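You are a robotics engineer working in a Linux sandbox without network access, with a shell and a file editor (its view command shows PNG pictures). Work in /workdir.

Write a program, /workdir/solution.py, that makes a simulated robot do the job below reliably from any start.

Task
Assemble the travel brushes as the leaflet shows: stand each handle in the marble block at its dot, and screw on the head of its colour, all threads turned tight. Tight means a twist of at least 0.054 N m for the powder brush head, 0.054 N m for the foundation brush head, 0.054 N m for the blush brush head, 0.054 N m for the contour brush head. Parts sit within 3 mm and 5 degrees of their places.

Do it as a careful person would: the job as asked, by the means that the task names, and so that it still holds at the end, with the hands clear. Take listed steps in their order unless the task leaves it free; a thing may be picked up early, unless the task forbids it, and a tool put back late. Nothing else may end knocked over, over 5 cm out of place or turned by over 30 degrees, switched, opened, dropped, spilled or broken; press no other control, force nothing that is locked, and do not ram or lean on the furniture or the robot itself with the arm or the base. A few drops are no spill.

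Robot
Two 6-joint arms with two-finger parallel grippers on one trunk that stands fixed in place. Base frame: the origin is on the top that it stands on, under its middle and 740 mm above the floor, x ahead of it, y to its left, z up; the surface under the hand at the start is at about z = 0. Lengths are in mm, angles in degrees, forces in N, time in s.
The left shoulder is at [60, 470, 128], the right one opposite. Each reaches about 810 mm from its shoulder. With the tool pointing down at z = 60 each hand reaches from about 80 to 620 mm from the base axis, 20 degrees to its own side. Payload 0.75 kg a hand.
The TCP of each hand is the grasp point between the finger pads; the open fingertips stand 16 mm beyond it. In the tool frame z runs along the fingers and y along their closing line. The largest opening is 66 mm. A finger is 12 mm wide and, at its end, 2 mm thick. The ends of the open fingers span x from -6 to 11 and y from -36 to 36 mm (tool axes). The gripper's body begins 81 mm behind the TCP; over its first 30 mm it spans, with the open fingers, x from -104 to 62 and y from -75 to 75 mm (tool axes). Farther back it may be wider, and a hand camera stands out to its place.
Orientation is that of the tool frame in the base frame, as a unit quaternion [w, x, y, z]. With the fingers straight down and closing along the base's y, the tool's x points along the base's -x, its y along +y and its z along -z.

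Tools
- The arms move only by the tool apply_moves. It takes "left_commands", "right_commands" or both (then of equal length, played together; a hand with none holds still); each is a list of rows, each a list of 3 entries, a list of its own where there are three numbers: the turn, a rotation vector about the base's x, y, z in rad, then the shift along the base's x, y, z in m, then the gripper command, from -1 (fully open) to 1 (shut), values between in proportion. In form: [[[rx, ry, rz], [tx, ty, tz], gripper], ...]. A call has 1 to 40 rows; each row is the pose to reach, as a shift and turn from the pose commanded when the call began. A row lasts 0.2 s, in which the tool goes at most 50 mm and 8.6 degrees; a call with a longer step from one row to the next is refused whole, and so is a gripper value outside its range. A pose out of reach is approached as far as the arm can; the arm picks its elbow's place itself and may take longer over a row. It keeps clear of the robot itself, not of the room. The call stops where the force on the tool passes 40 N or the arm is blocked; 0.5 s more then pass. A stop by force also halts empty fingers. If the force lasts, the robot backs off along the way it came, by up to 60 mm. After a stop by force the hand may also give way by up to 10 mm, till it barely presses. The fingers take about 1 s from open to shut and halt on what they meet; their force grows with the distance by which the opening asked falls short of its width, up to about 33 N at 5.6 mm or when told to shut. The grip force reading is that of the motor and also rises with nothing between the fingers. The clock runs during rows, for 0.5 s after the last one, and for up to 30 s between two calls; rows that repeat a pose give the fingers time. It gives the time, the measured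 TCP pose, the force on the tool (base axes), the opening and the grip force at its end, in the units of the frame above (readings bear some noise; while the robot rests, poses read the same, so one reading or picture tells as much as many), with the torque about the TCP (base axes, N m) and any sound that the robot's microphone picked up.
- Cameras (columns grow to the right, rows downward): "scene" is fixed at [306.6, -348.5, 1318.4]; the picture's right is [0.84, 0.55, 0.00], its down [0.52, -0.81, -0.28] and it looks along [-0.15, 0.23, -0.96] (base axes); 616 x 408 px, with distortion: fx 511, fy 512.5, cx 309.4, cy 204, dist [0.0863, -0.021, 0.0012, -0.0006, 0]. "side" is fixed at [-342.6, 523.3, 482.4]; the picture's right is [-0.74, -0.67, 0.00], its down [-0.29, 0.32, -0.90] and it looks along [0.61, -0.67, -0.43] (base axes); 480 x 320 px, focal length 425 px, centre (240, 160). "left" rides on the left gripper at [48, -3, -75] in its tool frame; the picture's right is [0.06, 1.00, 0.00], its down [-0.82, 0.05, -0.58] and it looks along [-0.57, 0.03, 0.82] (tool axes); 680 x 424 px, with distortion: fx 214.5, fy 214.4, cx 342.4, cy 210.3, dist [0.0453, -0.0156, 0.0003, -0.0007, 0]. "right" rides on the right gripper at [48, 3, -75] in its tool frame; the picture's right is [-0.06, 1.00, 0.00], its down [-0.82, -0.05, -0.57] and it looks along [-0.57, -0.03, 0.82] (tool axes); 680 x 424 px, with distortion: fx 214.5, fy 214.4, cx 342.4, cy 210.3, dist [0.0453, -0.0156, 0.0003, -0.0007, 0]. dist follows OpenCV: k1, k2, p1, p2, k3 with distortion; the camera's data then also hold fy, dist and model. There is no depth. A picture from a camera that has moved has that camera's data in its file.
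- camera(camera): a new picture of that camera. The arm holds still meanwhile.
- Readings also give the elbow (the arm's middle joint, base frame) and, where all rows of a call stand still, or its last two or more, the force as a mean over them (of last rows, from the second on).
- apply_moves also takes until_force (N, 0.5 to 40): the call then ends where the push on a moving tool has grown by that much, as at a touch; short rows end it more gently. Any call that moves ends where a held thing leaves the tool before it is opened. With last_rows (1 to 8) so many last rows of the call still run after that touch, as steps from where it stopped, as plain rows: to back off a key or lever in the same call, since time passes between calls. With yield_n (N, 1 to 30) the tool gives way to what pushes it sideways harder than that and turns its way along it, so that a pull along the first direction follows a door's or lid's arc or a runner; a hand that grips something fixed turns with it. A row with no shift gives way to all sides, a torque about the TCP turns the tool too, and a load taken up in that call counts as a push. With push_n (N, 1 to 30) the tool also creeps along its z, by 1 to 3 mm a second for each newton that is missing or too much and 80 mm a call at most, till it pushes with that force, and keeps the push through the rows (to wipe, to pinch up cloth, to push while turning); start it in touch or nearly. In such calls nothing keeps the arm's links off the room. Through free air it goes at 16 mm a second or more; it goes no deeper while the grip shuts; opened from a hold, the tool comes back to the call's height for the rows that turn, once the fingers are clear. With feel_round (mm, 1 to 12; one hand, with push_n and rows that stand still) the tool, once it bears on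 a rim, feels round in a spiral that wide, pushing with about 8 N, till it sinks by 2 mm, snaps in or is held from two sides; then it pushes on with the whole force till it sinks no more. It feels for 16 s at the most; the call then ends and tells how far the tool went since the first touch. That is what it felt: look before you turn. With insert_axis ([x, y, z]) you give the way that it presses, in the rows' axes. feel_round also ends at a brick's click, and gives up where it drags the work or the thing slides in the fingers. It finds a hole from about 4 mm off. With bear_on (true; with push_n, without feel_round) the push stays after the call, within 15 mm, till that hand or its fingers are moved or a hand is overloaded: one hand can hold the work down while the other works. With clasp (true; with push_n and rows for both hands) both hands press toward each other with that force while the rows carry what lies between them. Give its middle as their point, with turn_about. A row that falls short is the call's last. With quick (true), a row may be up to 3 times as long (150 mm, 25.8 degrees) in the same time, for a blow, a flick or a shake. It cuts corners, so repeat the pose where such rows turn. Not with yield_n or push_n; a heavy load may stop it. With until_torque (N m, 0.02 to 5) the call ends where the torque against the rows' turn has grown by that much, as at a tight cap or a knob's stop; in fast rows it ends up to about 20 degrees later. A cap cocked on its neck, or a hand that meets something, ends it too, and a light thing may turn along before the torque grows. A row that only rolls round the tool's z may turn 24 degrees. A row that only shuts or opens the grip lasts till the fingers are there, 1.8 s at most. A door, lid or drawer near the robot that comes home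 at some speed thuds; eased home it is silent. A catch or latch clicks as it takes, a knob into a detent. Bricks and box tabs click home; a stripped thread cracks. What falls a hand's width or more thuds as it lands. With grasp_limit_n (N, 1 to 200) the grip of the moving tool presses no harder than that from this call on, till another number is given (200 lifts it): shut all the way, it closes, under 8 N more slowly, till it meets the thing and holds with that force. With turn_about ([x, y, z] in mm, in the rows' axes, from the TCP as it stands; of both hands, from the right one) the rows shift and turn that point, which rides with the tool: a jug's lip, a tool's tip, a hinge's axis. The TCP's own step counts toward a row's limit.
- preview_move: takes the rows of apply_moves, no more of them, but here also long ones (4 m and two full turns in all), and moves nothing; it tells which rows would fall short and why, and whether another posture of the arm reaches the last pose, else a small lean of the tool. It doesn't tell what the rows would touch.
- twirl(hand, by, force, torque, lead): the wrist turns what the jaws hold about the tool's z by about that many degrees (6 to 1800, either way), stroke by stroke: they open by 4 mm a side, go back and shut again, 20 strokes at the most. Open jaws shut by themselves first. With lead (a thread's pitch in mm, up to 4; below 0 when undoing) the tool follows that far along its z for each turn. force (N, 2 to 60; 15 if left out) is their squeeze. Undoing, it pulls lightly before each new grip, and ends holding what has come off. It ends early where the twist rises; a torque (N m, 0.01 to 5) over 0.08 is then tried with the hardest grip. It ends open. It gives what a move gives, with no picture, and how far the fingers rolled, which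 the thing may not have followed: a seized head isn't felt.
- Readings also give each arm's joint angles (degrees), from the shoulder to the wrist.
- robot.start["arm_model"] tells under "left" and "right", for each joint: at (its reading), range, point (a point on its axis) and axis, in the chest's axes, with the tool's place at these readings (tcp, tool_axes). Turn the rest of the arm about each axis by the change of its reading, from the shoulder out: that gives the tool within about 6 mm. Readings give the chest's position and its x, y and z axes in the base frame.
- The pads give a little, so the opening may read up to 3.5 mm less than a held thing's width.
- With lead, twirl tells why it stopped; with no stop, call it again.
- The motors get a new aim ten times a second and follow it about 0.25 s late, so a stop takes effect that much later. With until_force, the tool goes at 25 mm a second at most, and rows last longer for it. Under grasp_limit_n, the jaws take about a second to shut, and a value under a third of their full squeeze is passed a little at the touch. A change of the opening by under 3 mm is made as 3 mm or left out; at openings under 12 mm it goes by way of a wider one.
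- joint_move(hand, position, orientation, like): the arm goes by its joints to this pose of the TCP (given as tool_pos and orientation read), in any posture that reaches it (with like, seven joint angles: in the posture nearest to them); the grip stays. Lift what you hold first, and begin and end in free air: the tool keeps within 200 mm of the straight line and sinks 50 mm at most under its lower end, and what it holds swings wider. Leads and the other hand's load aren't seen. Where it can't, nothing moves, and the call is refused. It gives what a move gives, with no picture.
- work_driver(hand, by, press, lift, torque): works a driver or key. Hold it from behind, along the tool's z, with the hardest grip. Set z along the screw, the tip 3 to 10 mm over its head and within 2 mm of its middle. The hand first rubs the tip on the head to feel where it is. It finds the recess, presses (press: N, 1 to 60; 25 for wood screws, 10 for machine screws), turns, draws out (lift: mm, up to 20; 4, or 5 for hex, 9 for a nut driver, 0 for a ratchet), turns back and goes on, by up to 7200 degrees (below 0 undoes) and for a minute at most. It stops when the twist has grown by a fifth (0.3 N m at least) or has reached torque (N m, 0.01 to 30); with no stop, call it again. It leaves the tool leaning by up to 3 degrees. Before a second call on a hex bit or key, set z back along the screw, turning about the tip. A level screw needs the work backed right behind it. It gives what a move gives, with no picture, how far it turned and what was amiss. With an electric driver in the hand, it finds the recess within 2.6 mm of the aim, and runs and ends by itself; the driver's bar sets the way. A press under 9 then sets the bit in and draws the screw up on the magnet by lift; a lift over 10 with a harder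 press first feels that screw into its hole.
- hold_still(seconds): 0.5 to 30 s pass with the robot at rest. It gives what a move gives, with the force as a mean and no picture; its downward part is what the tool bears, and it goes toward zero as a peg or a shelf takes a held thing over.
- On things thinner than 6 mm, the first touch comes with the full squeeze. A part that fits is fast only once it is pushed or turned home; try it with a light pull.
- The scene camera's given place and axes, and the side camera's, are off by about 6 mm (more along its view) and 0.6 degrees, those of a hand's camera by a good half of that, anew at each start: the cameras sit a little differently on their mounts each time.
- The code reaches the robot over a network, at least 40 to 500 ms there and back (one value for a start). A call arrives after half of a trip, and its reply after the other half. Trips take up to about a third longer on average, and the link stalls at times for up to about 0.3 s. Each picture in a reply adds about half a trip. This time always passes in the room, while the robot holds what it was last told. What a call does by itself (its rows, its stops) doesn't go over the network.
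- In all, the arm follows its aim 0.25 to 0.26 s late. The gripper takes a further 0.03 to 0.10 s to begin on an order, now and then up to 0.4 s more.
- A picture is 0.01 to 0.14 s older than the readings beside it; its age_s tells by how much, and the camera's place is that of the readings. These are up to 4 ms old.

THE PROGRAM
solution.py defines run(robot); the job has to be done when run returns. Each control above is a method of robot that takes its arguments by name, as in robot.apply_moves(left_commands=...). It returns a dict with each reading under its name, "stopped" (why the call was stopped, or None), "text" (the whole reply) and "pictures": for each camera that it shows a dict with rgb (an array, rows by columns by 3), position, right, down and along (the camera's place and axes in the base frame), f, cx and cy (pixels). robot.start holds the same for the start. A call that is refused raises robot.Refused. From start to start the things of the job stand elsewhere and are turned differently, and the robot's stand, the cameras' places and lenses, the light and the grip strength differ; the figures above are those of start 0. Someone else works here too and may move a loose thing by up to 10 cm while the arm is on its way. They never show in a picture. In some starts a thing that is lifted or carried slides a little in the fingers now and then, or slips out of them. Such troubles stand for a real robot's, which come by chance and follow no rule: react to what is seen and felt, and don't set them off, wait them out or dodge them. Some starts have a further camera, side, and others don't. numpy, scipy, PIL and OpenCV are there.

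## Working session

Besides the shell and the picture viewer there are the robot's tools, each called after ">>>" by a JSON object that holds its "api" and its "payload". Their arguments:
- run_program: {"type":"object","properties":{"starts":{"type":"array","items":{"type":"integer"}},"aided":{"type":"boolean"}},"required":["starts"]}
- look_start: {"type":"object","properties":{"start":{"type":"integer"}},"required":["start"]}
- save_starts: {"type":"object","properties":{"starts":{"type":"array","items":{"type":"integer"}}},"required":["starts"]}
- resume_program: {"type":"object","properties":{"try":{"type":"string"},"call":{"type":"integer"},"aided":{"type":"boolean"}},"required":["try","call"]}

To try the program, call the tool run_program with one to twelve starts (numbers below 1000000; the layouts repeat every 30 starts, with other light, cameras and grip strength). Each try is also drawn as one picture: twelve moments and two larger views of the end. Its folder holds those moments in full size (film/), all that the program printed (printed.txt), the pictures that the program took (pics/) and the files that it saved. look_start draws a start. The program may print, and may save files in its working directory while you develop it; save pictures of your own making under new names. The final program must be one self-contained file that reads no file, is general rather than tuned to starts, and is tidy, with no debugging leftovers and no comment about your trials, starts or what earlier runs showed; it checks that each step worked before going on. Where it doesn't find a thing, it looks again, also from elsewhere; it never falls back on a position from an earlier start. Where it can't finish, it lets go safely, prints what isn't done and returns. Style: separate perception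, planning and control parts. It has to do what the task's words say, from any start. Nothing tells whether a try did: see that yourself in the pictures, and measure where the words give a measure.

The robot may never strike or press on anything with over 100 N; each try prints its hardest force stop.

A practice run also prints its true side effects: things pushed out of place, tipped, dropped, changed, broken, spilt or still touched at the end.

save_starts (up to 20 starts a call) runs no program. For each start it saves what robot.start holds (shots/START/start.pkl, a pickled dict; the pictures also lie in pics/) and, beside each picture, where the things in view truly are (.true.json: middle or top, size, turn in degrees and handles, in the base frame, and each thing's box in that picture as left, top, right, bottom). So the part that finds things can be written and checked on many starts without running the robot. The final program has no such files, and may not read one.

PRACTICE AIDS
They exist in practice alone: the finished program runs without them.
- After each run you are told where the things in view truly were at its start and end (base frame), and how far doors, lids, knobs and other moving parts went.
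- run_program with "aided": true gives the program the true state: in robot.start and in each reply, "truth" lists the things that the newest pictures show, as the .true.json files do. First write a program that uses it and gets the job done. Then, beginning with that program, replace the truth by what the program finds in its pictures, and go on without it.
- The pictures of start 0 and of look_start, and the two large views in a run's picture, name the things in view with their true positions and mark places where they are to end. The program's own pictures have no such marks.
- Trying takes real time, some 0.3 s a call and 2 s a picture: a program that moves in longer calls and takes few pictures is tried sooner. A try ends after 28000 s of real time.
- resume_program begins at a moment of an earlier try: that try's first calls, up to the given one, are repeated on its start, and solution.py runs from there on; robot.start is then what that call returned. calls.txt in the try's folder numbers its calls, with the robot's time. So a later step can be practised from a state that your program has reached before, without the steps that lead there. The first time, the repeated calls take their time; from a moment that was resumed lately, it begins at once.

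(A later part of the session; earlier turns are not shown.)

```bash
cd /workdir && cat src/m_arm.py src/o_take.py
```

```text
# ======================================================================================
# Control: one arm
# ======================================================================================


def read_pose(reply, hand):
    w, x, y, z = reply[hand + "_orientation"]
    return pose(Rotation.from_quat([x, y, z, w]).as_matrix(), reply[hand + "_tool_pos"])


def blend(a, b, share):
    step = pose_error(b, a) * share
    return pose(rot(step[3:]) @ a[:3, :3], a[:3, 3] + step[:3])


class Arm:
    """Moves one arm to true poses, allowing for the sag and friction of its joints."""

    def __init__(self, robot, hand, table):
        self.robot, self.hand, self.table = robot, hand, table
        self.kinematics = Kinematics(robot.start["arm_model"][hand], np.array(robot.start["chest position"]))
        self.model = ArmModel(self.kinematics)
        self.planner = Planner(self)
        self.other = None
        self.grip = -1.0
        self.held, self.hold = None, None
        self.read(robot.start)
        self.aim = self.joints.copy()
        self.slack = np.zeros(6)
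        self.parked = False
        self.given_mounts = []
        self.white = np.ones(3)

    # ---- readings

    def read(self, reply):
        q = rad(np.array(reply[self.hand + "_joint angles"])[MOVING_JOINTS])
        T, J = self.kinematics.jacobian(q)
        self.read_pose = read_pose(reply, self.hand)
        weights = np.r_[np.full(3, 1 / 0.1), np.full(3, 1 / rad(0.06))]
        system = np.vstack([J * weights[:, None], np.eye(6) / rad(0.05)])
        error = np.r_[pose_error(self.read_pose, T) * weights, np.zeros(6)]
        self.joints = q + np.linalg.lstsq(system, error, rcond=None)[0]
        self.opening = reply[self.hand + "_opening"]
        self.twist = reply[self.hand + "_torque"][2]
        if self.held is not None:
            self.held.pose = self.tool @ self.hold
        self.reply = reply  #DEV
        clock(reply)  #DEV

    @property
    def tool(self):
        return self.model.tool(self.joints)

    def grips(self, part):
        return abs(self.opening - (2 * part.radius - 1.3)) < 3.3

    def picture(self):
        view = View(self.robot.camera(camera=self.hand)["pictures"][self.hand])
        self.given_mounts.append(inverse(self.read_pose) @ view.camera)
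        first = self.given_mounts[0]
        given = first @ twist(np.median([untwist(inverse(first) @ m) for m in self.given_mounts], axis=0))
        T, J = self.kinematics.jacobian(self.joints)
        error = pose_error(view.camera @ inverse(given), T)
        system = np.vstack([J * TURN_WEIGHT[:, None], np.eye(6) * 20])
        view.joints = self.joints + np.linalg.lstsq(system, np.r_[error * TURN_WEIGHT, np.zeros(6)], rcond=None)[0]
        return view

    def look(self):
        """A new picture, with the true pose of its camera and the fingers masked."""
        view = self.picture()
        view.tool = self.model.tool(view.joints)
        view.camera = view.tool @ self.model.mount()
        view.hidden = view.outline_mask(finger_hulls(view.tool, self.opening))
        view.white = self.white
        keep(self, view)  #DEV
        return view

    # ---- rows

    def friction(self, q):
        """The middle and half width of the band in which each joint ignores its aim."""
        load = self.kinematics.leverage(q)
        middle = rad([0, -0.186 * load[1], -0.094 - 0.066 * load[2], -0.1 * load[3], -0.1 * load[4], 0])
        half = rad([0.12, 0.4 + 0.097 * abs(load[1]), 0.33, 0.1, 0.2, 0.15])
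        return middle, half

    def play(self, aims, **options):
        """Send these joint aims as rows, split where a step is longer than a row can be."""
        self.parked = False
        poses, last, last_pose = [], self.aim, self.kinematics.forward(self.aim)
        for aim in aims:
            goal = self.kinematics.forward(aim)
            step = pose_error(goal, last_pose)
            count = int(max(np.linalg.norm(step[:3]) / 45, np.linalg.norm(step[3:]) / rad(8))) + 1
            if np.all(aim[:5] == last[:5]):
                count = int(abs(aim[5] - last[5]) / rad(23)) + 1
            poses += [last + (aim - last) * k / count for k in range(1, count + 1)]
            last, last_pose = aim, goal
        for first in range(0, len(poses), 40):
            start = self.kinematics.forward(self.aim)
            steps = [pose_error(self.kinematics.forward(aim), start) for aim in poses[first:first + 40]]
            rows = [[step[3:].tolist(), (step[:3] / 1000).tolist(), self.grip] for step in steps]
            reply = self.robot.apply_moves(**{self.hand + "_commands": rows}, **options)
            before = self.aim - self.joints
            turned = self.joints
            self.aim = poses[first:first + 40][-1]
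            self.read(reply)
            half = self.friction(self.joints)[1]
            self.slack = np.clip(self.slack + self.aim - self.joints - before, -half, half)
            moved = self.joints - turned
            self.slack += (np.sign(moved) * half - self.slack) * ramp(np.abs(moved), rad(0.06), rad(0.16))
            if reply["stopped"]:
                note("STOPPED", self.hand, reply["stopped"][:110], reply[self.hand + "_contact_force"], np.degrees(self.joints))  #DEV
                self.take_aim()
                raise Stopped(f"the {self.hand} arm {reply['stopped']}")

    def aims_for(self, path, push=0.85):
        """Aims that lead each joint by its friction, so that it follows the path of joint readings."""
        aims, last, lead = [], self.joints, np.zeros(6)
        for q in path:
            middle, half = self.friction(q)
            if np.any(q != last):
                lead = np.tanh((q - last) / rad(0.04))
            aims.append(q + middle + push * half * lead)
            last = q
        return aims

    def take_aim(self):
        """Give the motors the present posture as their aim, so that the aim is known exactly."""
        aim = self.joints + self.friction(self.joints)[0]
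        goal = self.kinematics.forward(aim)
        x, y, z, w = Rotation.from_matrix(goal[:3, :3]).as_quat().tolist()
        like = np.insert(np.degrees(aim), 2, 0.0).tolist()
        self.aim, self.slack = self.joints.copy(), np.zeros(6)
        try:
            self.read(self.robot.joint_move(hand=self.hand, position=goal[:3, 3].tolist(), orientation=[w, x, y, z],
                                            like=like))
        except self.robot.Refused:
            note("TAKE AIM REFUSED")  #DEV
            return
        self.aim = aim

    # ---- moves

    def line(self, start, seed, goal, step):
        """Joint readings along a straight line."""
        change = pose_error(goal, start)
        count = int(max(np.linalg.norm(change[:3]) / step, np.linalg.norm(change[3:]) / rad(7))) + 1
        path = []
        for k in range(1, count + 1):
            seed = self.model.solve(blend(start, goal, k / count), seed)
            if seed is None:
                raise Trouble(f"the {self.hand} arm does not reach")
            path.append(seed)
        return path

    def follow(self, path, rest=1, **options):
        before = self.joints  #DEV
        self.play(self.aims_for(path + path[-1:] * rest), **options)
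        record(self, "follow", before, path)  #DEV
        if len(path) > 1:
            self.slack = np.tanh((path[-1] - path[-2]) / rad(0.04)) * self.friction(self.joints)[1]

    def move(self, goal, step=30.0, rest=1, **options):
        self.follow(self.line(self.tool, self.joints, goal, step), rest, **options)

    def pass_through(self, goals, step):
        path, start = [self.joints], self.tool
        for goal in goals:
            path, start = path + self.line(start, path[-1], goal, step), goal
        self.follow(path[1:])

    def travel(self, q):
        if q is None:
            raise Trouble(f"the {self.hand} arm does not reach")
        self.follow(self.planner.route(q))

    def park(self):
        if not self.parked:
            side = SIDE[self.hand]
            self.travel(self.planner.posture(pose(downward(rad(-20 * side)), (330, 370 * side, 215))))
            self.parked = True

    def miss(self, goal, point=(0, 0, 0)):
        """The shift of this point of the tool, and the turn, that are left to the goal, in the tool's axes."""
        tool = self.tool
        return (np.array([apply(goal, point) - apply(tool, point), pose_error(goal, tool)[3:]]) @ tool[:3, :3]).ravel()

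    def nudge(self, goal, point, wrist_only):
        """A short step, made as a change of the present aims. The wrist's joints stick the least."""
        T, J = self.kinematics.jacobian(self.joints + self.model.correction(self.joints), point)
        J, miss = np.kron(np.eye(2), T[:3, :3].T) @ J, self.miss(goal, point)
        if wrist_only:
            change = np.r_[0, 0, 0, np.linalg.lstsq(J[[0, 1, 5], 3:], miss[[0, 1, 5]], rcond=None)[0]]
        else:
            change = np.linalg.lstsq(J, miss, rcond=None)[0]
        half = self.friction(self.joints)[1]
        take_up = (np.sign(change) * half - self.slack) * ramp(np.abs(change), rad(0.02), rad(0.08))
        before = self.joints  #DEV
        self.play([self.aim + change + 0.85 * take_up])
        record(self, "wrist" if wrist_only else "settle", before, [before + change])  #DEV
        note("nudge", self.hand, "w" * int(wrist_only), miss[:3], self.miss(goal, point) * [1, 1, 1, 57.3, 57.3, 57.3], level=2)  #DEV

    def settle(self, goal, point=(0, 0, 0), across=0.5, along=2.5, tries=5):
        """Work off what friction leaves of the way to the goal, for one point of the tool."""
        for _ in range(tries):
            miss = self.miss(goal, point)
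            sideways = np.hypot(*miss[:2])
            if sideways < across and abs(miss[2]) < along:
                break
            self.nudge(goal, point, sideways < 4.0 and abs(miss[2]) < along)

    def roll_to(self, angle, step=rad(22), **options):
        """Turn the last joint alone."""
        count = int(abs(angle - self.aim[5]) / step) + 1
        self.play([np.r_[self.aim[:5], a] for a in np.linspace(self.aim[5], angle, count + 1)[1:]], **options)

    def plan_opening(self, opening):
        """The fingers go to this opening during the next move."""
        self.grip = float(np.clip(1 - 2 * opening / FULL_OPENING, -1, 1))

    def set_opening(self, opening, **options):
        """Move the fingers while the arm comes to rest where it is."""
        self.plan_opening(opening)
        self.play([self.joints + self.friction(self.joints)[0]] * 3, **options)
# ======================================================================================
# Control: taking and putting down
# ======================================================================================

FULL_SQUEEZE = 200


def shut_on(arm, part):
    arm.set_opening(0.0, grasp_limit_n=FULL_SQUEEZE)
    note("grip", arm.hand, part, arm.opening)  #DEV
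    if not arm.grips(part):
        raise Trouble(f"the fingers missed {part}")
    hold = inverse(arm.tool) @ part.pose
    axis = unit(hold[:3, 2] * [1, 0, 1])
    R = turn_onto(hold[:3, 2], axis) @ hold[:3, :3]
    if part.square:
        R = R @ rot(Z * wrap(heading(R.T @ Y), np.pi / 2))
    note("hold before centring", hold[:3, 3], hold[:3, 2], level=2)  #DEV
    arm.held, arm.hold = part, pose(R, hold[:3, 3] * [1, 0, 1])
    part.doubt = part.doubt + spread(0.3, 0.3)


def let_go(arm, opening, back):
    arm.set_opening(opening)
    arm.held = None
    arm.move(backed(arm.tool, back), step=15)


def take_lying(arm, part, lean):
    arm.other.park()
    arm.plan_opening(FULL_OPENING)
    arm.travel(arm.planner.posture(backed(side_grip(part, lean), 55), None, rad(6)))
    recognise(arm, part)
    arm.plan_opening(2 * part.radius + 22)
    arm.move(backed(side_grip(part, lean), 25))
    see_part(arm, part, 0.5)
    arm.move(side_grip(part, lean), step=10)
    arm.settle(side_grip(part, lean), across=1.2, along=1.5, tries=3)
    shut_on(arm, part)
    arm.move(backed(arm.tool, 35), step=12)
    see_held(arm, arm.look())


def close_in(arm, part, yaw, height, stations):
    """Come up to an upright part by way of these stations, looking at each, and grip it from above."""
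    arm.plan_opening(2 * part.radius + 27)
    for station in stations:
        arm.move(backed(top_grip(part, part.pose, yaw, height), *station), step=15)
        see_part(arm, part, 0.4)
    arm.move(top_grip(part, part.pose, yaw, height), step=12)
    see_part(arm, part, 0.3)
    arm.settle(top_grip(part, part.pose, yaw, height), across=0.7)
    shut_on(arm, part)


def take_standing(arm, part, yaw):
    arm.other.park()
    arm.plan_opening(FULL_OPENING)
    arm.travel(arm.planner.posture(backed(top_grip(part, part.pose, yaw, part.top_grip), 62, 50)))
    recognise(arm, part)
    close_in(arm, part, yaw, part.top_grip, [(45, 0)])
    arm.move(shifted(arm.tool, Z * 16), step=5)
    arm.move(shifted(arm.tool, Z * 45))
    see_held(arm, arm.look())


def hand_over(giver, taker):
    """The giver, which holds a part by its foot, offers it upright; the taker grips it from above."""
    part, yaw = giver.held, rad(90) * SIDE[giver.hand]
    taker.park()
    giver.travel(giver.planner.posture(*offering(giver.hand, giver.hold)))
    see_held(giver, giver.look())
    giver.settle(offering(giver.hand, giver.hold)[0], across=5, along=5, tries=2)
    giver.held = None
    try:
        taker.plan_opening(FULL_OPENING)
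        first = backed(top_grip(part, part.pose, yaw, part.passing_grip), 15 if part.square else 40, 70)
        taker.travel(taker.planner.posture(first))
        see_part(taker, part, 7.0)
        close_in(taker, part, yaw, part.passing_grip, [(3 if part.square else 15, 32)])
    except Trouble:
        giver.held = part
        raise
    let_go(giver, 2 * part.radius + 24, 70)
    see_held(taker, taker.look())


def put_down(arm, scene, taker=None):
    """Stand or lay what the arm holds on the bare table."""
    part = arm.held
    spot, yaw = plan_put_down(arm, *bare_spots(scene), taker)
    note("put down", part, spot, np.degrees(yaw))  #DEV
    arm.travel(arm.planner.posture(resting_grip(part, arm.hold, spot + Z * 30, yaw)))
    see_held(arm, arm.look())
    for depth in (3.0, 7.0, 11.0):
        goal = resting_grip(part, arm.hold, spot - Z * depth, yaw)
        arm.move(goal, step=6)
        note("down", arm.tool[2, 3] - goal[2, 3] - depth, arm.reply[arm.hand + "_contact_force"])  #DEV
        if arm.tool[2, 3] - goal[2, 3] > 2.8:
            break
    let_go(arm, 2 * part.radius + 22, 60)
    part.doubt = resting_doubt(part, part.pose, 2.0)
```

```bash
cd /workdir && cat src/p_place.py src/l_places.py src/h_tracking.py
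```

```text
# ======================================================================================
# Control: standing a handle, and screwing on a head
# ======================================================================================

TURNING_SQUEEZE = 17        # N; the pads then slip at about 0.14 N m
TIGHT_TWIST = 0.085         # N m


def begin_placing(arm):
    """Bring the held part over its place. Gives the plan for putting it there."""
    arm.other.park()
    plan = plan_placing(arm, arm.held, arm.hold)[0]
    if plan is None:
        raise Trouble(f"the {arm.hand} arm cannot bring {arm.held} to its place")
    note("placing", arm.hand, arm.held, np.degrees(wrap(plan.yaw - heading(arm.table.block[:3, 0]))))  #DEV
    arm.travel(arm.planner.posture(plan.tool(arm.hold, *plan.EXTREMES[0])))
    view = arm.look()
    see_held(arm, view)
    see_block(arm, view, 7.0)
    return plan


def foot_offset(arm, plan):
    return plan.offset(apply(arm.tool, arm.hold[:3, 3]))


def enter_socket(arm, plan):
    """Dip the butt's low corner into the socket, slide it into the socket's corner, and let it down."""
    hold, tilt = arm.hold, plan.TILT
    arm.move(plan.tool(hold, 6, -2, tilt), step=6)
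    arm.settle(plan.tool(hold, 6, -2, tilt), hold[:3, 3], across=1.0, along=3.0, tries=3)
    log = [foot_offset(arm, plan)]  #DEV
    arm.move(plan.tool(hold, -0.5, -2, tilt), step=3)
    log += [foot_offset(arm, plan)]  #DEV
    stops = ((-1.5, 0.0, tilt), (-2.0, 2.0, tilt), (-3.5, 2.0, tilt), (-7.0, 0.5, 0.7 * tilt))
    arm.pass_through([plan.tool(hold, *stop) for stop in stops], step=1.5)
    note("enter socket", *log, foot_offset(arm, plan), arm.reply[arm.hand + "_contact_force"])  #DEV
    return foot_offset(arm, plan)[2] < -3.0


def stand_handle(arm):
    handle, plan = arm.held, begin_placing(arm)
    for _ in range(5):
        arm.move(plan.tool(arm.hold, 14, -2, plan.TILT), step=8)
        view = arm.look()
        see_held(arm, view)
        see_block(arm, view, 1.5)
        if enter_socket(arm, plan):
            arm.pass_through([plan.tool(arm.hold, -10), plan.tool(arm.hold, -SOCKET_DEPTH)], step=3)
            note("seated", foot_offset(arm, plan), arm.reply[arm.hand + "_contact_force"])  #DEV
            if foot_offset(arm, plan)[2] < 10 - SOCKET_DEPTH:
                break
    else:
        raise Trouble(f"{handle} does not go into its socket")
    handle.in_place = handle.done = True
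    let_go(arm, WORKING_OPENING, 55)
    handle.pose = arm.table.place_of(handle)
    tell(arm.robot.camera(camera=arm.hand), handle)  #DEV


def enter_stud(arm, plan):
    """Touch the stud with the tilted foot, draw the foot across until its bore has caught the stud, and right it."""
    hold, tilt = arm.hold, plan.TILT
    arm.move(plan.tool(hold, 5, 2.2, tilt), step=6)
    arm.settle(plan.tool(hold, 5, 2.2, tilt), hold[:3, 3], across=0.8, along=3.0, tries=3)
    log = [foot_offset(arm, plan)]  #DEV
    arm.move(plan.tool(hold, -2.5, 2.2, tilt), step=2.5)
    log += [foot_offset(arm, plan)]  #DEV
    arm.move(plan.tool(hold, -5, -6, tilt), step=1.2)
    log += [foot_offset(arm, plan)]  #DEV
    arm.pass_through([plan.tool(hold, -6, -1, tilt / 2), plan.tool(hold, -6.5)], step=1.2)
    note("enter stud", *log, foot_offset(arm, plan), arm.reply[arm.hand + "_contact_force"])  #DEV


def is_caught(arm, plan):
    """Ease the head off the stud and sway it. If the stud is in its bore, the handle sways along."""
    height, shifts = foot_offset(arm, plan)[2] + 3.0, []
    for aside in (3.5, -3.5):
        arm.pass_through([plan.tool(arm.hold, height, 0.0), plan.tool(arm.hold, height, aside)], step=2)
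        view = arm.look()
        see_block(arm, view, 1.0)
        shifts.append(stud_shift(view, plan.handle, plan.across, arm.table.parts))
        note("swayed", foot_offset(arm, plan), shifts[-1])  #DEV
        tell(arm.robot.camera(camera=arm.hand), arm.held, plan.handle)  #DEV
    return shifts[0] - shifts[1] > 2.5


def set_head(arm):
    head, plan = arm.held, begin_placing(arm)
    for _ in range(5):
        arm.move(plan.tool(arm.hold, 10), step=6)
        arm.move(backed(plan.tool(arm.hold, 14), 0, -12), step=8)
        view = arm.look()
        see_held(arm, view)
        see_block(arm, view, 1.5)
        plan.handle.doubt = spread([0.6, 0.6, 0.3], [0.4, 0.4, 2.0])
        see_part(arm, plan.handle, 0.1, view)
        enter_stud(arm, plan)
        if is_caught(arm, plan):
            break
    else:
        raise Trouble(f"{head} does not go onto its stud")
    arm.move(plan.tool(arm.hold, foot_offset(arm, plan)[2] - 3.0), step=2)
    head.in_place = True
    arm.set_opening(WORKING_OPENING)
    arm.held, head.pose = None, arm.table.place_of(head)


def reach_head(arm, head):
    """Bring the open fingers around a head that is on its stud."""
    arm.other.park()
    plan = plan_placing(arm, head)[0]
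    arm.plan_opening(WORKING_OPENING + 4)
    arm.travel(arm.planner.posture(backed(turning_grip(arm.table, head, plan.yaw), head.length - 3)))
    see_block(arm, arm.look(), 7.0)
    arm.settle(backed(turning_grip(arm.table, head, plan.yaw), head.length - 3), across=1.5, along=4.0)
    arm.move(turning_grip(arm.table, head, plan.yaw), step=8)


def centre_on(arm, head):
    arm.settle(turning_grip(arm.table, head, heading(-arm.tool[:3, 0])), across=1.0, along=2.0, tries=3)


def grip_to_turn(arm, head):
    arm.set_opening(0.0, grasp_limit_n=TURNING_SQUEEZE)
    if not arm.grips(head):
        raise Trouble(f"the fingers missed {head}")


def resisting_twist(arm, head, way):
    """How much more torque a short turn takes with the head gripped than with the fingers open."""
    gains = []
    for _ in range(3):
        arm.roll_to(arm.aim[5] + way * rad(8), rad(5))
        free = arm.twist
        grip_to_turn(arm, head)
        arm.roll_to(arm.aim[5] + way * rad(12), rad(5))
        gains.append(arm.twist - free)
        note("twist", free, arm.twist, level=2)  #DEV
        arm.set_opening(WORKING_OPENING)
    note("resisting", np.array(gains))  #DEV
    return np.mean(gains)


def screw_tight(arm, head):
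    """Turn the head stroke by stroke, until the pads slip on it."""
    arm.move(turning_grip(arm.table, head, heading(-arm.tool[:3, 0])))
    start, end = plan_stroke(arm, head)
    way, turned = np.sign(end - start), 0.0
    while turned < 12 * np.pi:
        arm.roll_to(start)
        centre_on(arm, head)
        grip_to_turn(arm, head)
        try:
            arm.roll_to(end, rad(15), until_torque=0.06)
        except Stopped:
            pass
        turned += max(abs(arm.joints[5] - start), 1.0)
        note("stroke", np.degrees([start, arm.joints[5], turned]), arm.twist, apply(inverse(head.pose), arm.tool[:3, 3]), arm.opening)  #DEV
        resisted = abs(arm.joints[5] - end) > rad(4) or turned > 6 * np.pi
        arm.set_opening(WORKING_OPENING)
        if resisted:
            if abs(arm.joints[5] - end) < rad(70):
                arm.roll_to(end - way * rad(70))
            centre_on(arm, head)
            if resisting_twist(arm, head, way) > TIGHT_TWIST:
                break
    else:
        raise Trouble(f"{head} does not become tight")
    head.done = True
    arm.move(backed(arm.tool, head.length - 3), step=15)
    tell(arm.robot.camera(camera=arm.hand), head, arm.table.handles[head.colour])  #DEV
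# ======================================================================================
# Planning: putting parts in their places
# ======================================================================================

WORKING_OPENING = 30.0


class SocketPlan:
    """Tool poses for standing a handle in its socket, with the hand at one yaw."""

    TILT = rad(9)
    EXTREMES = ((35, -2, TILT), (0, 2, TILT), (-SOCKET_DEPTH, 0, 0))
    TURNS = ((90, 0), (-90, 5), (0, 10), (180, 10))

    def __init__(self, table, handle, yaw, way):
        self.table, self.handle, self.yaw, self.way = table, handle, yaw, way

    def tool(self, hold, height, aside=0.0, tilt=0.0):
        """The tool's pose that has the butt this high over the block's top.

        With a tilt, one corner of the butt is lowest; `aside` shifts the butt along both faces toward that corner.
        """
        mouth = self.table.block @ pose(None, SOCKETS[self.handle.colour])
        corner = np.round(mouth[:3, :3].T @ rot(Z * self.yaw) @ [1, self.way, 0])
        place = mouth @ pose(rot(np.cross(Z, corner) * tilt), corner * aside + Z * height)
        tools = [place @ pose(rot(Z * k * np.pi / 2)) @ inverse(hold) for k in range(4)]
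        return min(tools, key=lambda tool: abs(wrap(heading(-tool[:3, 0]) - self.yaw)))

    def offset(self, point):
        """Where a point is from the socket's mouth."""
        return apply(inverse(self.table.block), point) - SOCKETS[self.handle.colour]


class StudPlan:
    """Tool poses for setting a head on its handle's stud, with the hand at one yaw."""

    TILT = rad(12)
    EXTREMES = ((22, 0, 0), (5, 2, TILT), (-4, -5, TILT))
    TURNS = ((90, 0), (-90, 5))

    def __init__(self, table, head, yaw, way):
        self.table, self.handle, self.yaw = table, table.handles[head.colour], yaw
        self.across = way * rot(Z * yaw) @ Y

    @property
    def tip(self):
        return apply(self.handle.pose, Z * HANDLE_LENGTH)

    def tool(self, hold, height, aside=0.0, tilt=0.0):
        """The tool's pose that has the head's foot this high over the stud's tip.

        With a tilt, the foot is lowest by one finger; `aside` shifts it toward that finger.
        """
        R = downward(self.yaw)
        R = rot(np.cross(Z, self.across) * tilt) @ turn_onto(R @ hold[:3, 2], self.table.block[:3, 2]) @ R
        return pose(R, self.tip + Z * height + self.across * aside - R @ hold[:3, 3])

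    def offset(self, point):
        """Where a point is from the stud's tip: ahead, across and up."""
        return np.array([rot(Z * self.yaw) @ X, self.across, Z]) @ (point - self.tip)


def plan_placing(arm, part, hold=None):
    """This arm's best plan for putting the part in its place, and the least bend of its elbow in it."""
    if hold is None:
        hold = inverse(top_grip(part, pose(), 0.0, part.top_grip))
    kind = SocketPlan if isinstance(part, Handle) else StudPlan
    best, best_merit = (None, 0.0), -np.inf
    for turn, dislike in kind.TURNS:
        for way in (1, -1):
            plan = kind(arm.table, part, heading(arm.table.block[:3, 0]) + rad(turn), way)
            bend, gap, roll = arm.planner.assess([plan.tool(hold, *stop) for stop in kind.EXTREMES],
                                                 2 * part.radius, [part, plan.handle])
            merit = np.degrees(min(bend, rad(58)) + bend / 20) + min(gap, 8) - dislike
            if bend > 0 and gap > -2 and roll < rad(165) and merit > best_merit:
                best, best_merit = (plan, bend), merit
    return best


def choose_placers(arms, part):
    """The arms that are fit to put the part in its place."""
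    bends = [plan_placing(arm, part)[1] for arm in arms]
    note("bends", part, np.degrees(bends))  #DEV
    placers = [arm for arm, bend in zip(arms, bends) if bend > 0 and bend >= min(EASY_BEND, max(bends) - rad(6))]
    if not placers:
        raise Trouble(f"no arm reaches the place of {part}")
    return placers


def turning_grip(table, head, yaw):
    """The tool's pose for turning a head that is on its stud."""
    return top_grip(head, table.place_of(head), yaw, head.top_grip + 1.0)


def plan_stroke(arm, head):
    """The last joint's readings at the start and the end of the longest clear clockwise stroke."""
    way = -np.sign(arm.kinematics.chain(arm.joints)[1][5, 2])
    rolls = way * rad(np.arange(-160, 161, 10))
    shape, ignore = hand_points(WORKING_OPENING), [head, arm.table.handles[head.colour]]
    clear = [arm.planner.clearance(np.r_[arm.joints[:5], roll], shape, ignore)[0] > -1 for roll in rolls]
    spans = [(last - first, first, last) for first in range(len(rolls)) for last in range(first + 8, len(rolls))
             if all(clear[first:last + 1])]
    if not spans:
        raise Trouble(f"there is no room to turn {head}")
    _, first, last = max(spans)
    return rolls[first], rolls[last]
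# ======================================================================================
# Perception: following things from picture to picture
# ======================================================================================

SIZE_DOUBT = 0.02           # how far, as a share, the distance told by a part's apparent size may be off


def part_hulls(part):
    return [apply(part.pose, body) for body in part.bodies]


def hidden_by(view, parts, behind=None):
    """The pixels covered by those of these parts that are nearer than `behind`."""
    def distance(part):
        return np.linalg.norm(part.middle - view.camera[:3, 3])

    parts = [part for part in parts if part.pose is not None and part is not behind]
    nearer = [part for part in parts if behind is None or distance(part) < distance(behind)]
    return view.outline_mask([hull for part in nearer for hull in part_hulls(part)], 4)


def follow_part(view, part, doubt, hidden=None):
    """Look for a part near its pose. Gives the sighting, with pose and covariance weighed against the doubt."""
    prior = part.pose
    ray = part.middle - view.camera[:3, 3]
    scale = view.focal[0] / np.linalg.norm(ray)
    local_ray = np.r_[prior[:3, :3].T @ ray, 0, 0, 0]
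    widened = doubt + SIZE_DOUBT ** 2 * np.outer(local_ray, local_ray) + spread(0.1, 0.1)
    plane = prior[:3, :3].T @ turn_onto(Z, unit(ray))[:, :2]
    flat = plane.T @ widened[:3, :3] @ plane
    steps = np.stack(np.meshgrid(*[np.linspace(-3, 3, 21)] * 2), -1).reshape(-1, 2)
    offsets = steps @ (widened[:3, :3] @ plane @ np.linalg.inv(np.linalg.cholesky(flat)).T).T
    feet = apply(prior, offsets)
    scores = resemblance(view, part, feet, np.tile(prior[:3, 2], (len(feet), 1)), hidden)
    scores *= np.exp(-0.04 * (steps ** 2).sum(1))
    weights = np.maximum(scores - 0.8 * scores.max(), 1e-12)
    reach = min(3.0, 2 * np.sqrt(np.trace(flat)))
    reaches = tuple(max(2.0, scale * reach * share) for share in (1.0, 0.5, 0.25, 0.0))

    def best_from(places):
        return max((Sighting(view, part, pose(prior[:3, :3], place), widened, reaches, hidden, prior)
                    for place in places), key=lambda candidate: candidate.edges * (0.3 + candidate.colours))

    sighting = best_from([prior[:3, 3], weights @ feet / weights.sum()])
    if sighting.edges < 0.7 and reach >= 3.0:
        sighting = best_from([sighting.pose[:3, 3], *feet.reshape(21, 21, 3)[4:17:3, 4:17:3].reshape(-1, 3)])
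    gain = doubt @ np.linalg.inv(widened)
    change = untwist(inverse(prior) @ sighting.pose)
    sighting.pose = prior @ twist(gain @ change)
    sighting.covariance = doubt - gain @ (widened - sighting.covariance) @ gain.T
    note("follow", part, f"{sighting.colours:.2f}/{sighting.edges:.2f}", "raw", change * [1, 1, 1, 57.3, 57.3, 57.3], "at", sighting.pose[:3, 3], "sd", np.sqrt(np.diag(sighting.covariance))[:3])  #DEV
    return sighting


def follow_block(view, block, slack, parts):
    """Look for the block near its pose, or else anywhere."""
    filled = [part.colour for part in parts if part.in_place]
    hidden = hidden_by(view, parts)
    level = flat_pose(*block[:3, 3], heading(block[:3, 0]))
    reach = view.focal[0] * slack / np.linalg.norm(block[:3, 3] - view.camera[:3, 3])
    reaches = [r for r in (24, 16, 10, 6) if r < 2.5 * reach] + [4, 3, 2, 2]
    fit = fit_block(view, level, spread(slack, [1.0, 1.0, 2.0]), reaches, filled, hidden)
    note("block", fit and (fit.matched, round(fit.share, 2), untwist(inverse(block) @ fit.pose) * [1, 1, 1, 57.3, 57.3, 57.3], fit.pose[:3, 3]))  #DEV
    return fit or search_block(view, filled, hidden)


def search_held(view, part, hold):
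    """Find a part between the pads, however far it has swung and slid in their plane."""
    def sight(guess, reaches):
        to_part = adjoint(inverse(guess) @ view.tool)
        return Sighting(view, part, guess, to_part @ spread([5.0, 0.3, 5.0], [0.3, 4.0, 0.3]) @ to_part.T, reaches)

    sightings = []
    for swing in rad(np.arange(-60, 61, 6)):
        poses = np.array([view.tool @ pose(rot(Y * swing), (x, 0, z + 8)) @ shifted(hold, -8 * Z)
                          for x in range(-14, 15, 2) for z in range(-14, 15, 2)])
        scores = resemblance(view, part, poses[:, :3, 3], poses[:, :3, 2])
        weights = np.maximum(scores - 0.85 * scores.max(), 1e-12)
        sightings.append(sight(pose(poses[0, :3, :3], weights @ poses[:, :3, 3] / weights.sum()), (12, 8, 5, 3, 2)))
    sightings.sort(key=lambda sighting: -sighting.merit)
    return max((sight(sighting.pose, (8, 5, 3, 2, 2)) for sighting in sightings[:4]),
               key=lambda sighting: sighting.edges * (0.3 + sighting.colours))


def shows_in_place(view, part, parts):
    """Whether the picture shows the part within its tolerance of its pose."""
    hidden = hidden_by(view, parts, part)
    sighting = follow_part(view, part, spread([0.7, 0.7, 3.0], [0.7, 0.7, 2.5]), hidden)
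    rise = apply(inverse(part.pose), sighting.pose[:3, 3])[2]
    note("in place?", part, rise, sighting.edges, paint_seen(view, part, sighting.pose, hidden))  #DEV
    return sighting.edges > 0.5 and abs(rise) < 3.0 and paint_seen(view, part, sighting.pose, hidden) == part.colour


def stud_shift(view, handle, toward, parts):
    """How far a standing handle's tip has swayed along a direction."""
    upright, hidden = handle.pose, hidden_by(view, parts, handle)
    sightings = []
    for shift in (-3.5, -1.75, 0.0, 1.75, 3.5):
        guess = pose(rot(np.cross(Z, toward) * shift / HANDLE_LENGTH) @ upright[:3, :3], upright[:3, 3] + Z)
        sightings.append(Sighting(view, handle, guess, spread([0.4, 0.4, 1.5], [1.0, 1.0, 2.5]), (3, 2, 2), hidden))
    best = max(sightings, key=lambda sighting: sighting.edges)
    note("sway", [(round((apply(s.pose, Z * HANDLE_LENGTH) - apply(upright, Z * HANDLE_LENGTH)) @ toward, 1), round(s.edges, 2)) for s in sightings], level=2)  #DEV
    return (apply(best.pose, Z * HANDLE_LENGTH) - apply(upright, Z * HANDLE_LENGTH)) @ toward
```

```bash
cd /workdir && cat src/a_geometry.py src/a_zdev.py src/c_parts.py src/e_block.py
```

```text
"""Assemble the travel brushes: stand each handle in its socket, then screw its head on.

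Lengths are in mm. Angles are in radians unless a name says degrees. Poses are 4 x 4 matrices.
"""
from functools import cached_property

import cv2
import numpy as np
from scipy.optimize import least_squares, lsq_linear
from scipy.spatial.distance import cdist
from scipy.spatial.transform import Rotation


class Trouble(Exception):
    """A step did not work out."""


class Stopped(Trouble):
    """The robot ended a move early."""


# ======================================================================================
# Geometry
# ======================================================================================

X, Y, Z = np.eye(3)
DOWN = np.diag([-1.0, 1.0, -1.0])
rad = np.radians


def unit(v):
    v = np.asarray(v, float)
    return v / np.maximum(np.linalg.norm(v, axis=-1, keepdims=True), 1e-9)


def wrap(angle, period=2 * np.pi):
    return (angle + period / 2) % period - period / 2


def rot(vector):
    return cv2.Rodrigues(np.array(vector, float))[0]


def rotvec(matrix):
    return Rotation.from_matrix(matrix[:3, :3]).as_rotvec()


def nearest_rotation(matrix):
    u, _, vt = np.linalg.svd(matrix)
    return u @ vt


def pose(rotation=None, position=(0, 0, 0)):
    T = np.eye(4)
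    if rotation is not None:
        T[:3, :3] = rotation
    T[:3, 3] = position
    return T


def flat_pose(x, y, z, yaw):
    return pose(rot(Z * yaw), (x, y, z))


def inverse(T):
    return pose(T[:3, :3].T, -T[:3, :3].T @ T[:3, 3])


def apply(T, points):
    return np.asarray(points, float) @ T[:3, :3].T + T[:3, 3]


def shifted(T, shift):
    return pose(T[:3, :3], T[:3, 3] + shift)


def twist(six):
    """The pose with this shift (first three) and rotation vector (last three)."""
    return pose(rot(six[3:]), six[:3])


def untwist(T):
    return np.r_[T[:3, 3], rotvec(T)]


def heading(vector):
    return np.arctan2(vector[1], vector[0])


def turn_onto(a, b):
    """The least rotation that takes direction a to direction b."""
    axis = np.cross(a, b)
    return rot(unit(axis) * np.arctan2(np.linalg.norm(axis), np.dot(a, b)))


def downward(yaw, pitch=0.0):
    """A tool that points down, then leans its fingers toward the side that has no camera."""
    return rot(Z * yaw) @ rot(-Y * pitch) @ DOWN


def ring(radius, count, z=0.0):
    a = np.arange(count) * 2 * np.pi / count
    return np.c_[radius * np.cos(a), radius * np.sin(a), np.full(count, z)]
import pickle, atexit  #DEV
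_DEV = {"t": 0.0, "n": 0, "views": []}  #DEV
np.set_printoptions(precision=2, suppress=True, linewidth=220)  #DEV
def clock(reply):  #DEV
    _DEV["t"] = max(_DEV["t"], reply["time"])  #DEV
def note(*args, level=1):  #DEV
    with open("log.txt", "a") as f: print(f"{_DEV['t']:.0f}" + " " * level, *[round(float(a), 2) if isinstance(a, (float, np.floating)) else a for a in args], file=f)  #DEV
def keep(arm, view):  #DEV
    _DEV["n"] += 1; view.number = _DEV["n"]  #DEV
    rgb = np.round(255 * view.light ** (1 / 2.2)).astype(np.uint8)  #DEV
    pickle.dump(dict(png=cv2.imencode(".png", rgb)[1], hand=arm.hand, parts=[(type(p).__name__, p.colour, p.pose, p.doubt, p.in_place) for p in arm.planner.table.parts], block=arm.planner.table.block, held=str(arm.held), other=(arm.other.tool, arm.other.opening), camera=view.camera, tool=view.tool, opening=arm.opening, joints=view.joints, t=_DEV["t"], focal=view.focal, centre=view.centre, lens=view.lens, white=view.white), open(f"v{view.number:03d}.pkl", "wb"))  #DEV
    note("view", view.number, arm.hand, view.tool[:3, 3], arm.opening, level=2)  #DEV
class Counting:  #DEV
    def __init__(self, robot, calls=0): self.robot, self.calls, self.start, self.Refused = robot, calls, robot.start, robot.Refused  #DEV
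    def __getattr__(self, name):  #DEV
        self.calls += 1; return getattr(self.robot, name)  #DEV
def checkpoint(job, name):  #DEV
    class P(pickle.Pickler):  #DEV
        def persistent_id(self, o): return "robot" if o is job.robot else o.__name__ if isinstance(o, type) and globals().get(o.__name__) is o else None  #DEV
    for arm in job.arms: arm.reply = {k: v for k, v in arm.reply.items() if k != "pictures"}  #DEV
    with open(f"ck_{name}.pkl", "wb") as f: P(f).dump((job, dict(_DEV), job.robot.calls))  #DEV
    note("CHECKPOINT", name, "call", job.robot.calls)  #DEV
def restore(robot, data):  #DEV
    import io, base64, zlib  #DEV
    counting = Counting(robot)  #DEV
    class U(pickle.Unpickler):  #DEV
        def persistent_load(self, name): return counting if name == "robot" else globals()[name]  #DEV
    job, dev, counting.calls = U(io.BytesIO(zlib.decompress(base64.b64decode(data)))).load(); _DEV.update(dev)  #DEV
    return job  #DEV
def truths(reply):  #DEV
    tr = reply.get("truth", []); return {t["name"]: t for t in (tr if isinstance(tr, list) else tr["things"])}  #DEV
def true_name(part): return part.colour + " brush handle" if isinstance(part, Handle) else dict(pink="powder", teal="foundation", black="blush", purple="contour")[part.colour] + " brush head"  #DEV
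def tell(reply, *parts):  #DEV
    for part in parts:  #DEV
        t = truths(reply).get(true_name(part)); t and note("TRUE", part, t["centre"], t["yaw"], t["tilt"], t.get("foot_top_z"))  #DEV
def record(arm, kind, before, path):  #DEV
    with open("moves.pkl", "ab") as f: pickle.dump(dict(hand=arm.hand, kind=kind, t=_DEV["t"], before=before, path=path[-3:], count=len(path), aim=arm.aim, reached=arm.joints, load=arm.kinematics.leverage(arm.joints)), f)  #DEV
# ======================================================================================
# The things of the job, and the hand
# ======================================================================================

COLOURS = ("pink", "teal", "black", "purple")           # in the order of the block's dots
LEAFLET_ORDER = ("teal", "pink", "purple", "black")
ABSORBS = {"pink": Y, "teal": X, "black": np.ones(3) / 3, "purple": Y}
GREY = np.ones(3) / 3

# The block's frame lies in the middle of its top face, x along the sockets.
BLOCK_HALF = (118.0, 30.0)
BLOCK_TOP = 36.0
SOCKET_HALF = 8.75
SOCKETS = {colour: X * (k - 1.5) * 62.0 for k, colour in enumerate(COLOURS)}
SOCKET_DEPTH = 27.7
DOT_OFFSET = -19.0 * Y
DOT_RADIUS = 6.5

# The leaflet's frame lies in the middle of its lower edge, x toward its back.
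LEAFLET_HALF = 210.0
LEAFLET_RISE = np.array([153.0, 0.0, 265.0])

# A part's frame lies in the middle of its foot, z along its axis.
HANDLE_HALF = 8.0
HANDLE_BODY = 70.0
COLLAR_RADIUS = 7.75
COLLAR_TOP = 78.0
HANDLE_LENGTH = 85.0
HEAD_RADIUS = 10.35
BAND_TOP = 12.7
FERRULE_RADIUS = 10.8
FERRULE_TOP = 27.4
HEAD_LENGTH = {"pink": 57.0, "teal": 52.0, "black": 50.0, "purple": 45.0}

# A finger's outline in the tool frame, with y counted from its pad.
FINGER_OUTLINE = np.array([[14.9, 17.1, -18.0], [8.6, 0.1, 16.7], [-1.5, -0.2, 15.8], [-19.3, 4.8, -32.0]])
FINGER_HULLS = (
    np.array([[8.6, 0, 16.7], [-1.5, 0, 15.8], [20, 31, -46], [17, 5, -42], [-30, 7, -60], [-30, 31, -60]]),
    np.array([[17, 5, -41], [23, 9, -43], [23, 70, -43], [28, 9, -56], [-30, 7, -60], [-30, 70, -60],
              [-20, 7, -85], [-20, 70, -85]]))
FULL_OPENING = 66.0
FINGERTIP = 16.0


def box_corners(low, high):
    return np.array([[x, y, z] for x in (low[0], high[0]) for y in (low[1], high[1]) for z in (low[2], high[2])],
                    float)


def finger_points(points, opening, side):
    return (points + Y * opening / 2) * [1, side, 1]


def rounded_square(half, radius, z):
    corners = ring(radius, 16, z) @ rot(Z * np.pi / 16)
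    return corners + np.sign(corners) * [half - radius, half - radius, 0]


def cylinder(radius, bottom, top):
    return np.vstack([ring(radius, 32, bottom), ring(radius, 32, top)])


BODY = np.vstack([rounded_square(5.3, 1.0, 0.0), rounded_square(7.85, 2.8, 3.4),
                  rounded_square(7.85, 2.8, 67.9), rounded_square(6.7, 1.5, HANDLE_BODY)])
COLLAR = cylinder(COLLAR_RADIUS, HANDLE_BODY, COLLAR_TOP)
STUD = np.vstack([cylinder(3.65, COLLAR_TOP, HANDLE_LENGTH - 1.4), ring(2.3, 32, HANDLE_LENGTH)])
BAND = np.vstack([ring(9.85, 32, 0.0), ring(HEAD_RADIUS, 32, BAND_TOP)])
FERRULE = np.vstack([ring(HEAD_RADIUS, 32, BAND_TOP), ring(FERRULE_RADIUS, 32, FERRULE_TOP)])
BRISTLES = {colour: np.vstack([ring(9.5, 16, FERRULE_TOP), ring(13.0, 16, length - 12), ring(8.0, 16, length)])
            for colour, length in HEAD_LENGTH.items()}


class Part:
    """A handle or a head, and what is known of it."""

    def __init__(self, colour):
        self.colour = colour
        self.pose = None
        self.doubt = None
        self.last_place = None
        self.in_place = False
        self.done = False

    def __str__(self):
        return f"the {self.colour} {type(self).__name__.lower()}"

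    @property
    def standing(self):
        return self.pose[2, 2] > 0.7

    @property
    def middle(self):
        return apply(self.pose, Z * self.length / 2)

    def forget(self):
        if self.pose is not None:
            self.last_place, self.pose = self.middle, None


class Handle(Part):
    radius = HANDLE_HALF
    length = HANDLE_LENGTH
    paint, metal = (0.0, HANDLE_BODY), (HANDLE_BODY, COLLAR_TOP)
    lying_heights, standing_heights = (19.0, 10.0, BLOCK_TOP + 8), (2.0,)
    top_grip, passing_grip, side_grip, top_lean = 61.0, 61.0, 24.0, rad(20)
    square, packed_standing, packed_side = True, False, "left"

    @property
    def bodies(self):
        return [BODY, COLLAR, STUD]


class Head(Part):
    radius = HEAD_RADIUS
    paint, metal = (0.0, BAND_TOP), (BAND_TOP, FERRULE_TOP)
    lying_heights, standing_heights = (13.0, BLOCK_TOP + 11), (3.0, BLOCK_TOP + 1)
    top_grip, passing_grip, side_grip, top_lean = 21.0, 28.0, 4.0, 0.0
    square, packed_standing, packed_side = False, True, "right"

    @property
    def length(self):
        return HEAD_LENGTH[self.colour]

    @property
    def bodies(self):
        return [BAND, FERRULE, BRISTLES[self.colour]]
# ======================================================================================
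# Perception: the marble block
# ======================================================================================


def block_edges(filled=()):
    edges = Edges()
    for colour, socket in SOCKETS.items():
        for n in (X, Y, -X, -Y) if colour not in filled else ():
            side = np.cross(Z, n)
            edges.line(socket + (n - side) * SOCKET_HALF, socket + (n + side) * SOCKET_HALF, 5, n, GREY, 0.15)
        rim = ring(1.0, 14)
        edges.add(socket + DOT_OFFSET + rim * DOT_RADIUS, np.cross(Z, rim), rim, ABSORBS[colour])
    length, width = BLOCK_HALF
    for s in (1, -1):
        edges.line(np.array([-length, s * width, 0]), np.array([length, s * width, 0]), 24, -s * Y, Z, 0.03)
        edges.line(np.array([s * length, -width, 0]), np.array([s * length, width, 0]), 8, -s * X, Z, 0.08)
    return edges


def fit_block(view, guess, covariance, reaches, filled=(), hidden=None):
    edges = block_edges(filled)
    fit = fit_edges(view, lambda eye: edges, guess, covariance, reaches, hidden)
    dot = np.vstack([ring(1.5, 4), ring(3.5, 8)]) + DOT_OFFSET
    paints = {colour: view.paint_at(apply(fit.pose, socket + dot), hidden) for colour, socket in SOCKETS.items()}
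    agreement = sum(1 if paint == colour else -1 for colour, paint in paints.items() if paint is not None)
    return fit if fit.matched >= 45 and fit.share > 0.55 and agreement > 0 else None


def darkening(plan, width):
    """For each colour channel, how much darker spots up to this many cells wide are than their ground."""
    level = np.log(plan + 0.01) / 2.2
    kernel = cv2.getStructuringElement(cv2.MORPH_ELLIPSE, (width, width))
    return cv2.morphologyEx(cv2.GaussianBlur(level, (0, 0), 0.7), cv2.MORPH_CLOSE, kernel) - level


def colour_evidence(dark):
    """Maps from 0 to 1 of how much a darkening looks like each colour."""
    r, g, b = np.moveaxis(dark, -1, 0)
    raw = {"pink": np.minimum(g - r, 2 * (g - b)) / 0.3, "teal": (r - np.maximum(g, b)) / 0.3,
           "black": dark.min(-1) / 0.8, "purple": np.minimum(g - b, 2 * (g - r)) / 0.3}
    return {colour: np.tanh(np.maximum(value, 0)) for colour, value in raw.items()}


def search_block(view, filled=(), hidden=None, cell=2.0):
    """Find the block anywhere on the table by its pattern of dots and sockets."""
    xs, ys = np.arange(20, 480, cell), np.arange(-340, 380, cell)
    plan, valid = view.plan_view(xs, ys, BLOCK_TOP)
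    dark = cv2.GaussianBlur(darkening(plan, 13), (0, 0), 1.5)
    dots = colour_evidence(dark)
    holes = np.tanh(cv2.GaussianBlur(dark.min(-1), (0, 0), 1.5) / 0.5)
    places = np.array([SOCKETS[c] + DOT_OFFSET for c in COLOURS] + [SOCKETS[c] for c in COLOURS])
    pad = 64
    maps = [np.pad(m * valid, pad) for m in [dots[c] for c in COLOURS] + [holes] * 4]
    blurred = [cv2.GaussianBlur(cv2.dilate(m, np.ones((3, 3))), (0, 0), 1) for m in maps]
    candidates = []
    for yaw in rad(np.arange(0, 360, 3)):
        for scale in (0.92, 0.96, 1.0, 1.04, 1.08):
            cells = np.round(places @ rot(Z * yaw).T * scale / cell).astype(int)[:, :2] + pad
            score = sum(m[j:j + len(ys), i:i + len(xs)] for m, (i, j) in zip(blurred, cells))
            row, column = np.unravel_index(score.argmax(), score.shape)
            candidates.append((score[row, column], yaw, cells + (column, row), (xs[column], ys[row])))
    candidates.sort(key=lambda candidate: -candidate[0])
    tried = []
    for _, yaw, cells, middle in candidates:
        if len(tried) == 4:
            break
        if any(abs(wrap(yaw - other)) < rad(10) for other in tried):
            continue
        tried.append(yaw)
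        guess = flat_pose(*middle, BLOCK_TOP, yaw)
        spots = [(place, peak_near(m, i, j)) for place, m, (i, j) in zip(places, maps, cells)]
        spots = [(place, np.r_[(xs[0], ys[0]) + (spot - pad) * cell, BLOCK_TOP]) for place, spot in spots
                 if spot is not None]
        if len(spots) < 3:
            continue
        model, seen = (np.array(column) for column in zip(*spots))
        result = least_squares(
            lambda x: np.r_[(view.project(apply(guess @ twist(x), model)) - view.project(seen)).ravel(),
                            x * [0.05, 0.05, 0.1, 25, 25, 1]], np.zeros(6), loss="soft_l1")
        fit = fit_block(view, guess @ twist(result.x), spread(20.0, 8.0), (8, 5, 3, 2, 2), filled, hidden)
        if fit and fit.matched >= 70:
            return fit
    return None


def peak_near(evidence, column, row, radius=3):
    window = evidence[row - radius:row + radius + 1, column - radius:column + radius + 1]
    if window.size == 0 or window.max() < 0.3:
        return None
    weights = np.maximum(window - 0.7 * window.max(), 0)
    steps = np.arange(-radius, radius + 1)
    return np.array([column + weights.sum(0) @ steps / weights.sum(), row + weights.sum(1) @ steps / weights.sum()])


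def marble_colour(view, block):
    """The tint of the block's top, which is taken for white."""
    spots = np.array([[x + dx, y, 0] for x in (-62, 0, 62) for dx in range(-15, 16, 3) for y in range(-26, 27, 3)])
    pixels = view.project(apply(block, spots))
    light = sample(view.light, pixels)[view.shows(pixels)] + 1e-3
    light = light[light.max(1) < 0.9]
    return np.median(light / light[:, 1:2], axis=0) if len(light) else np.ones(3)
```

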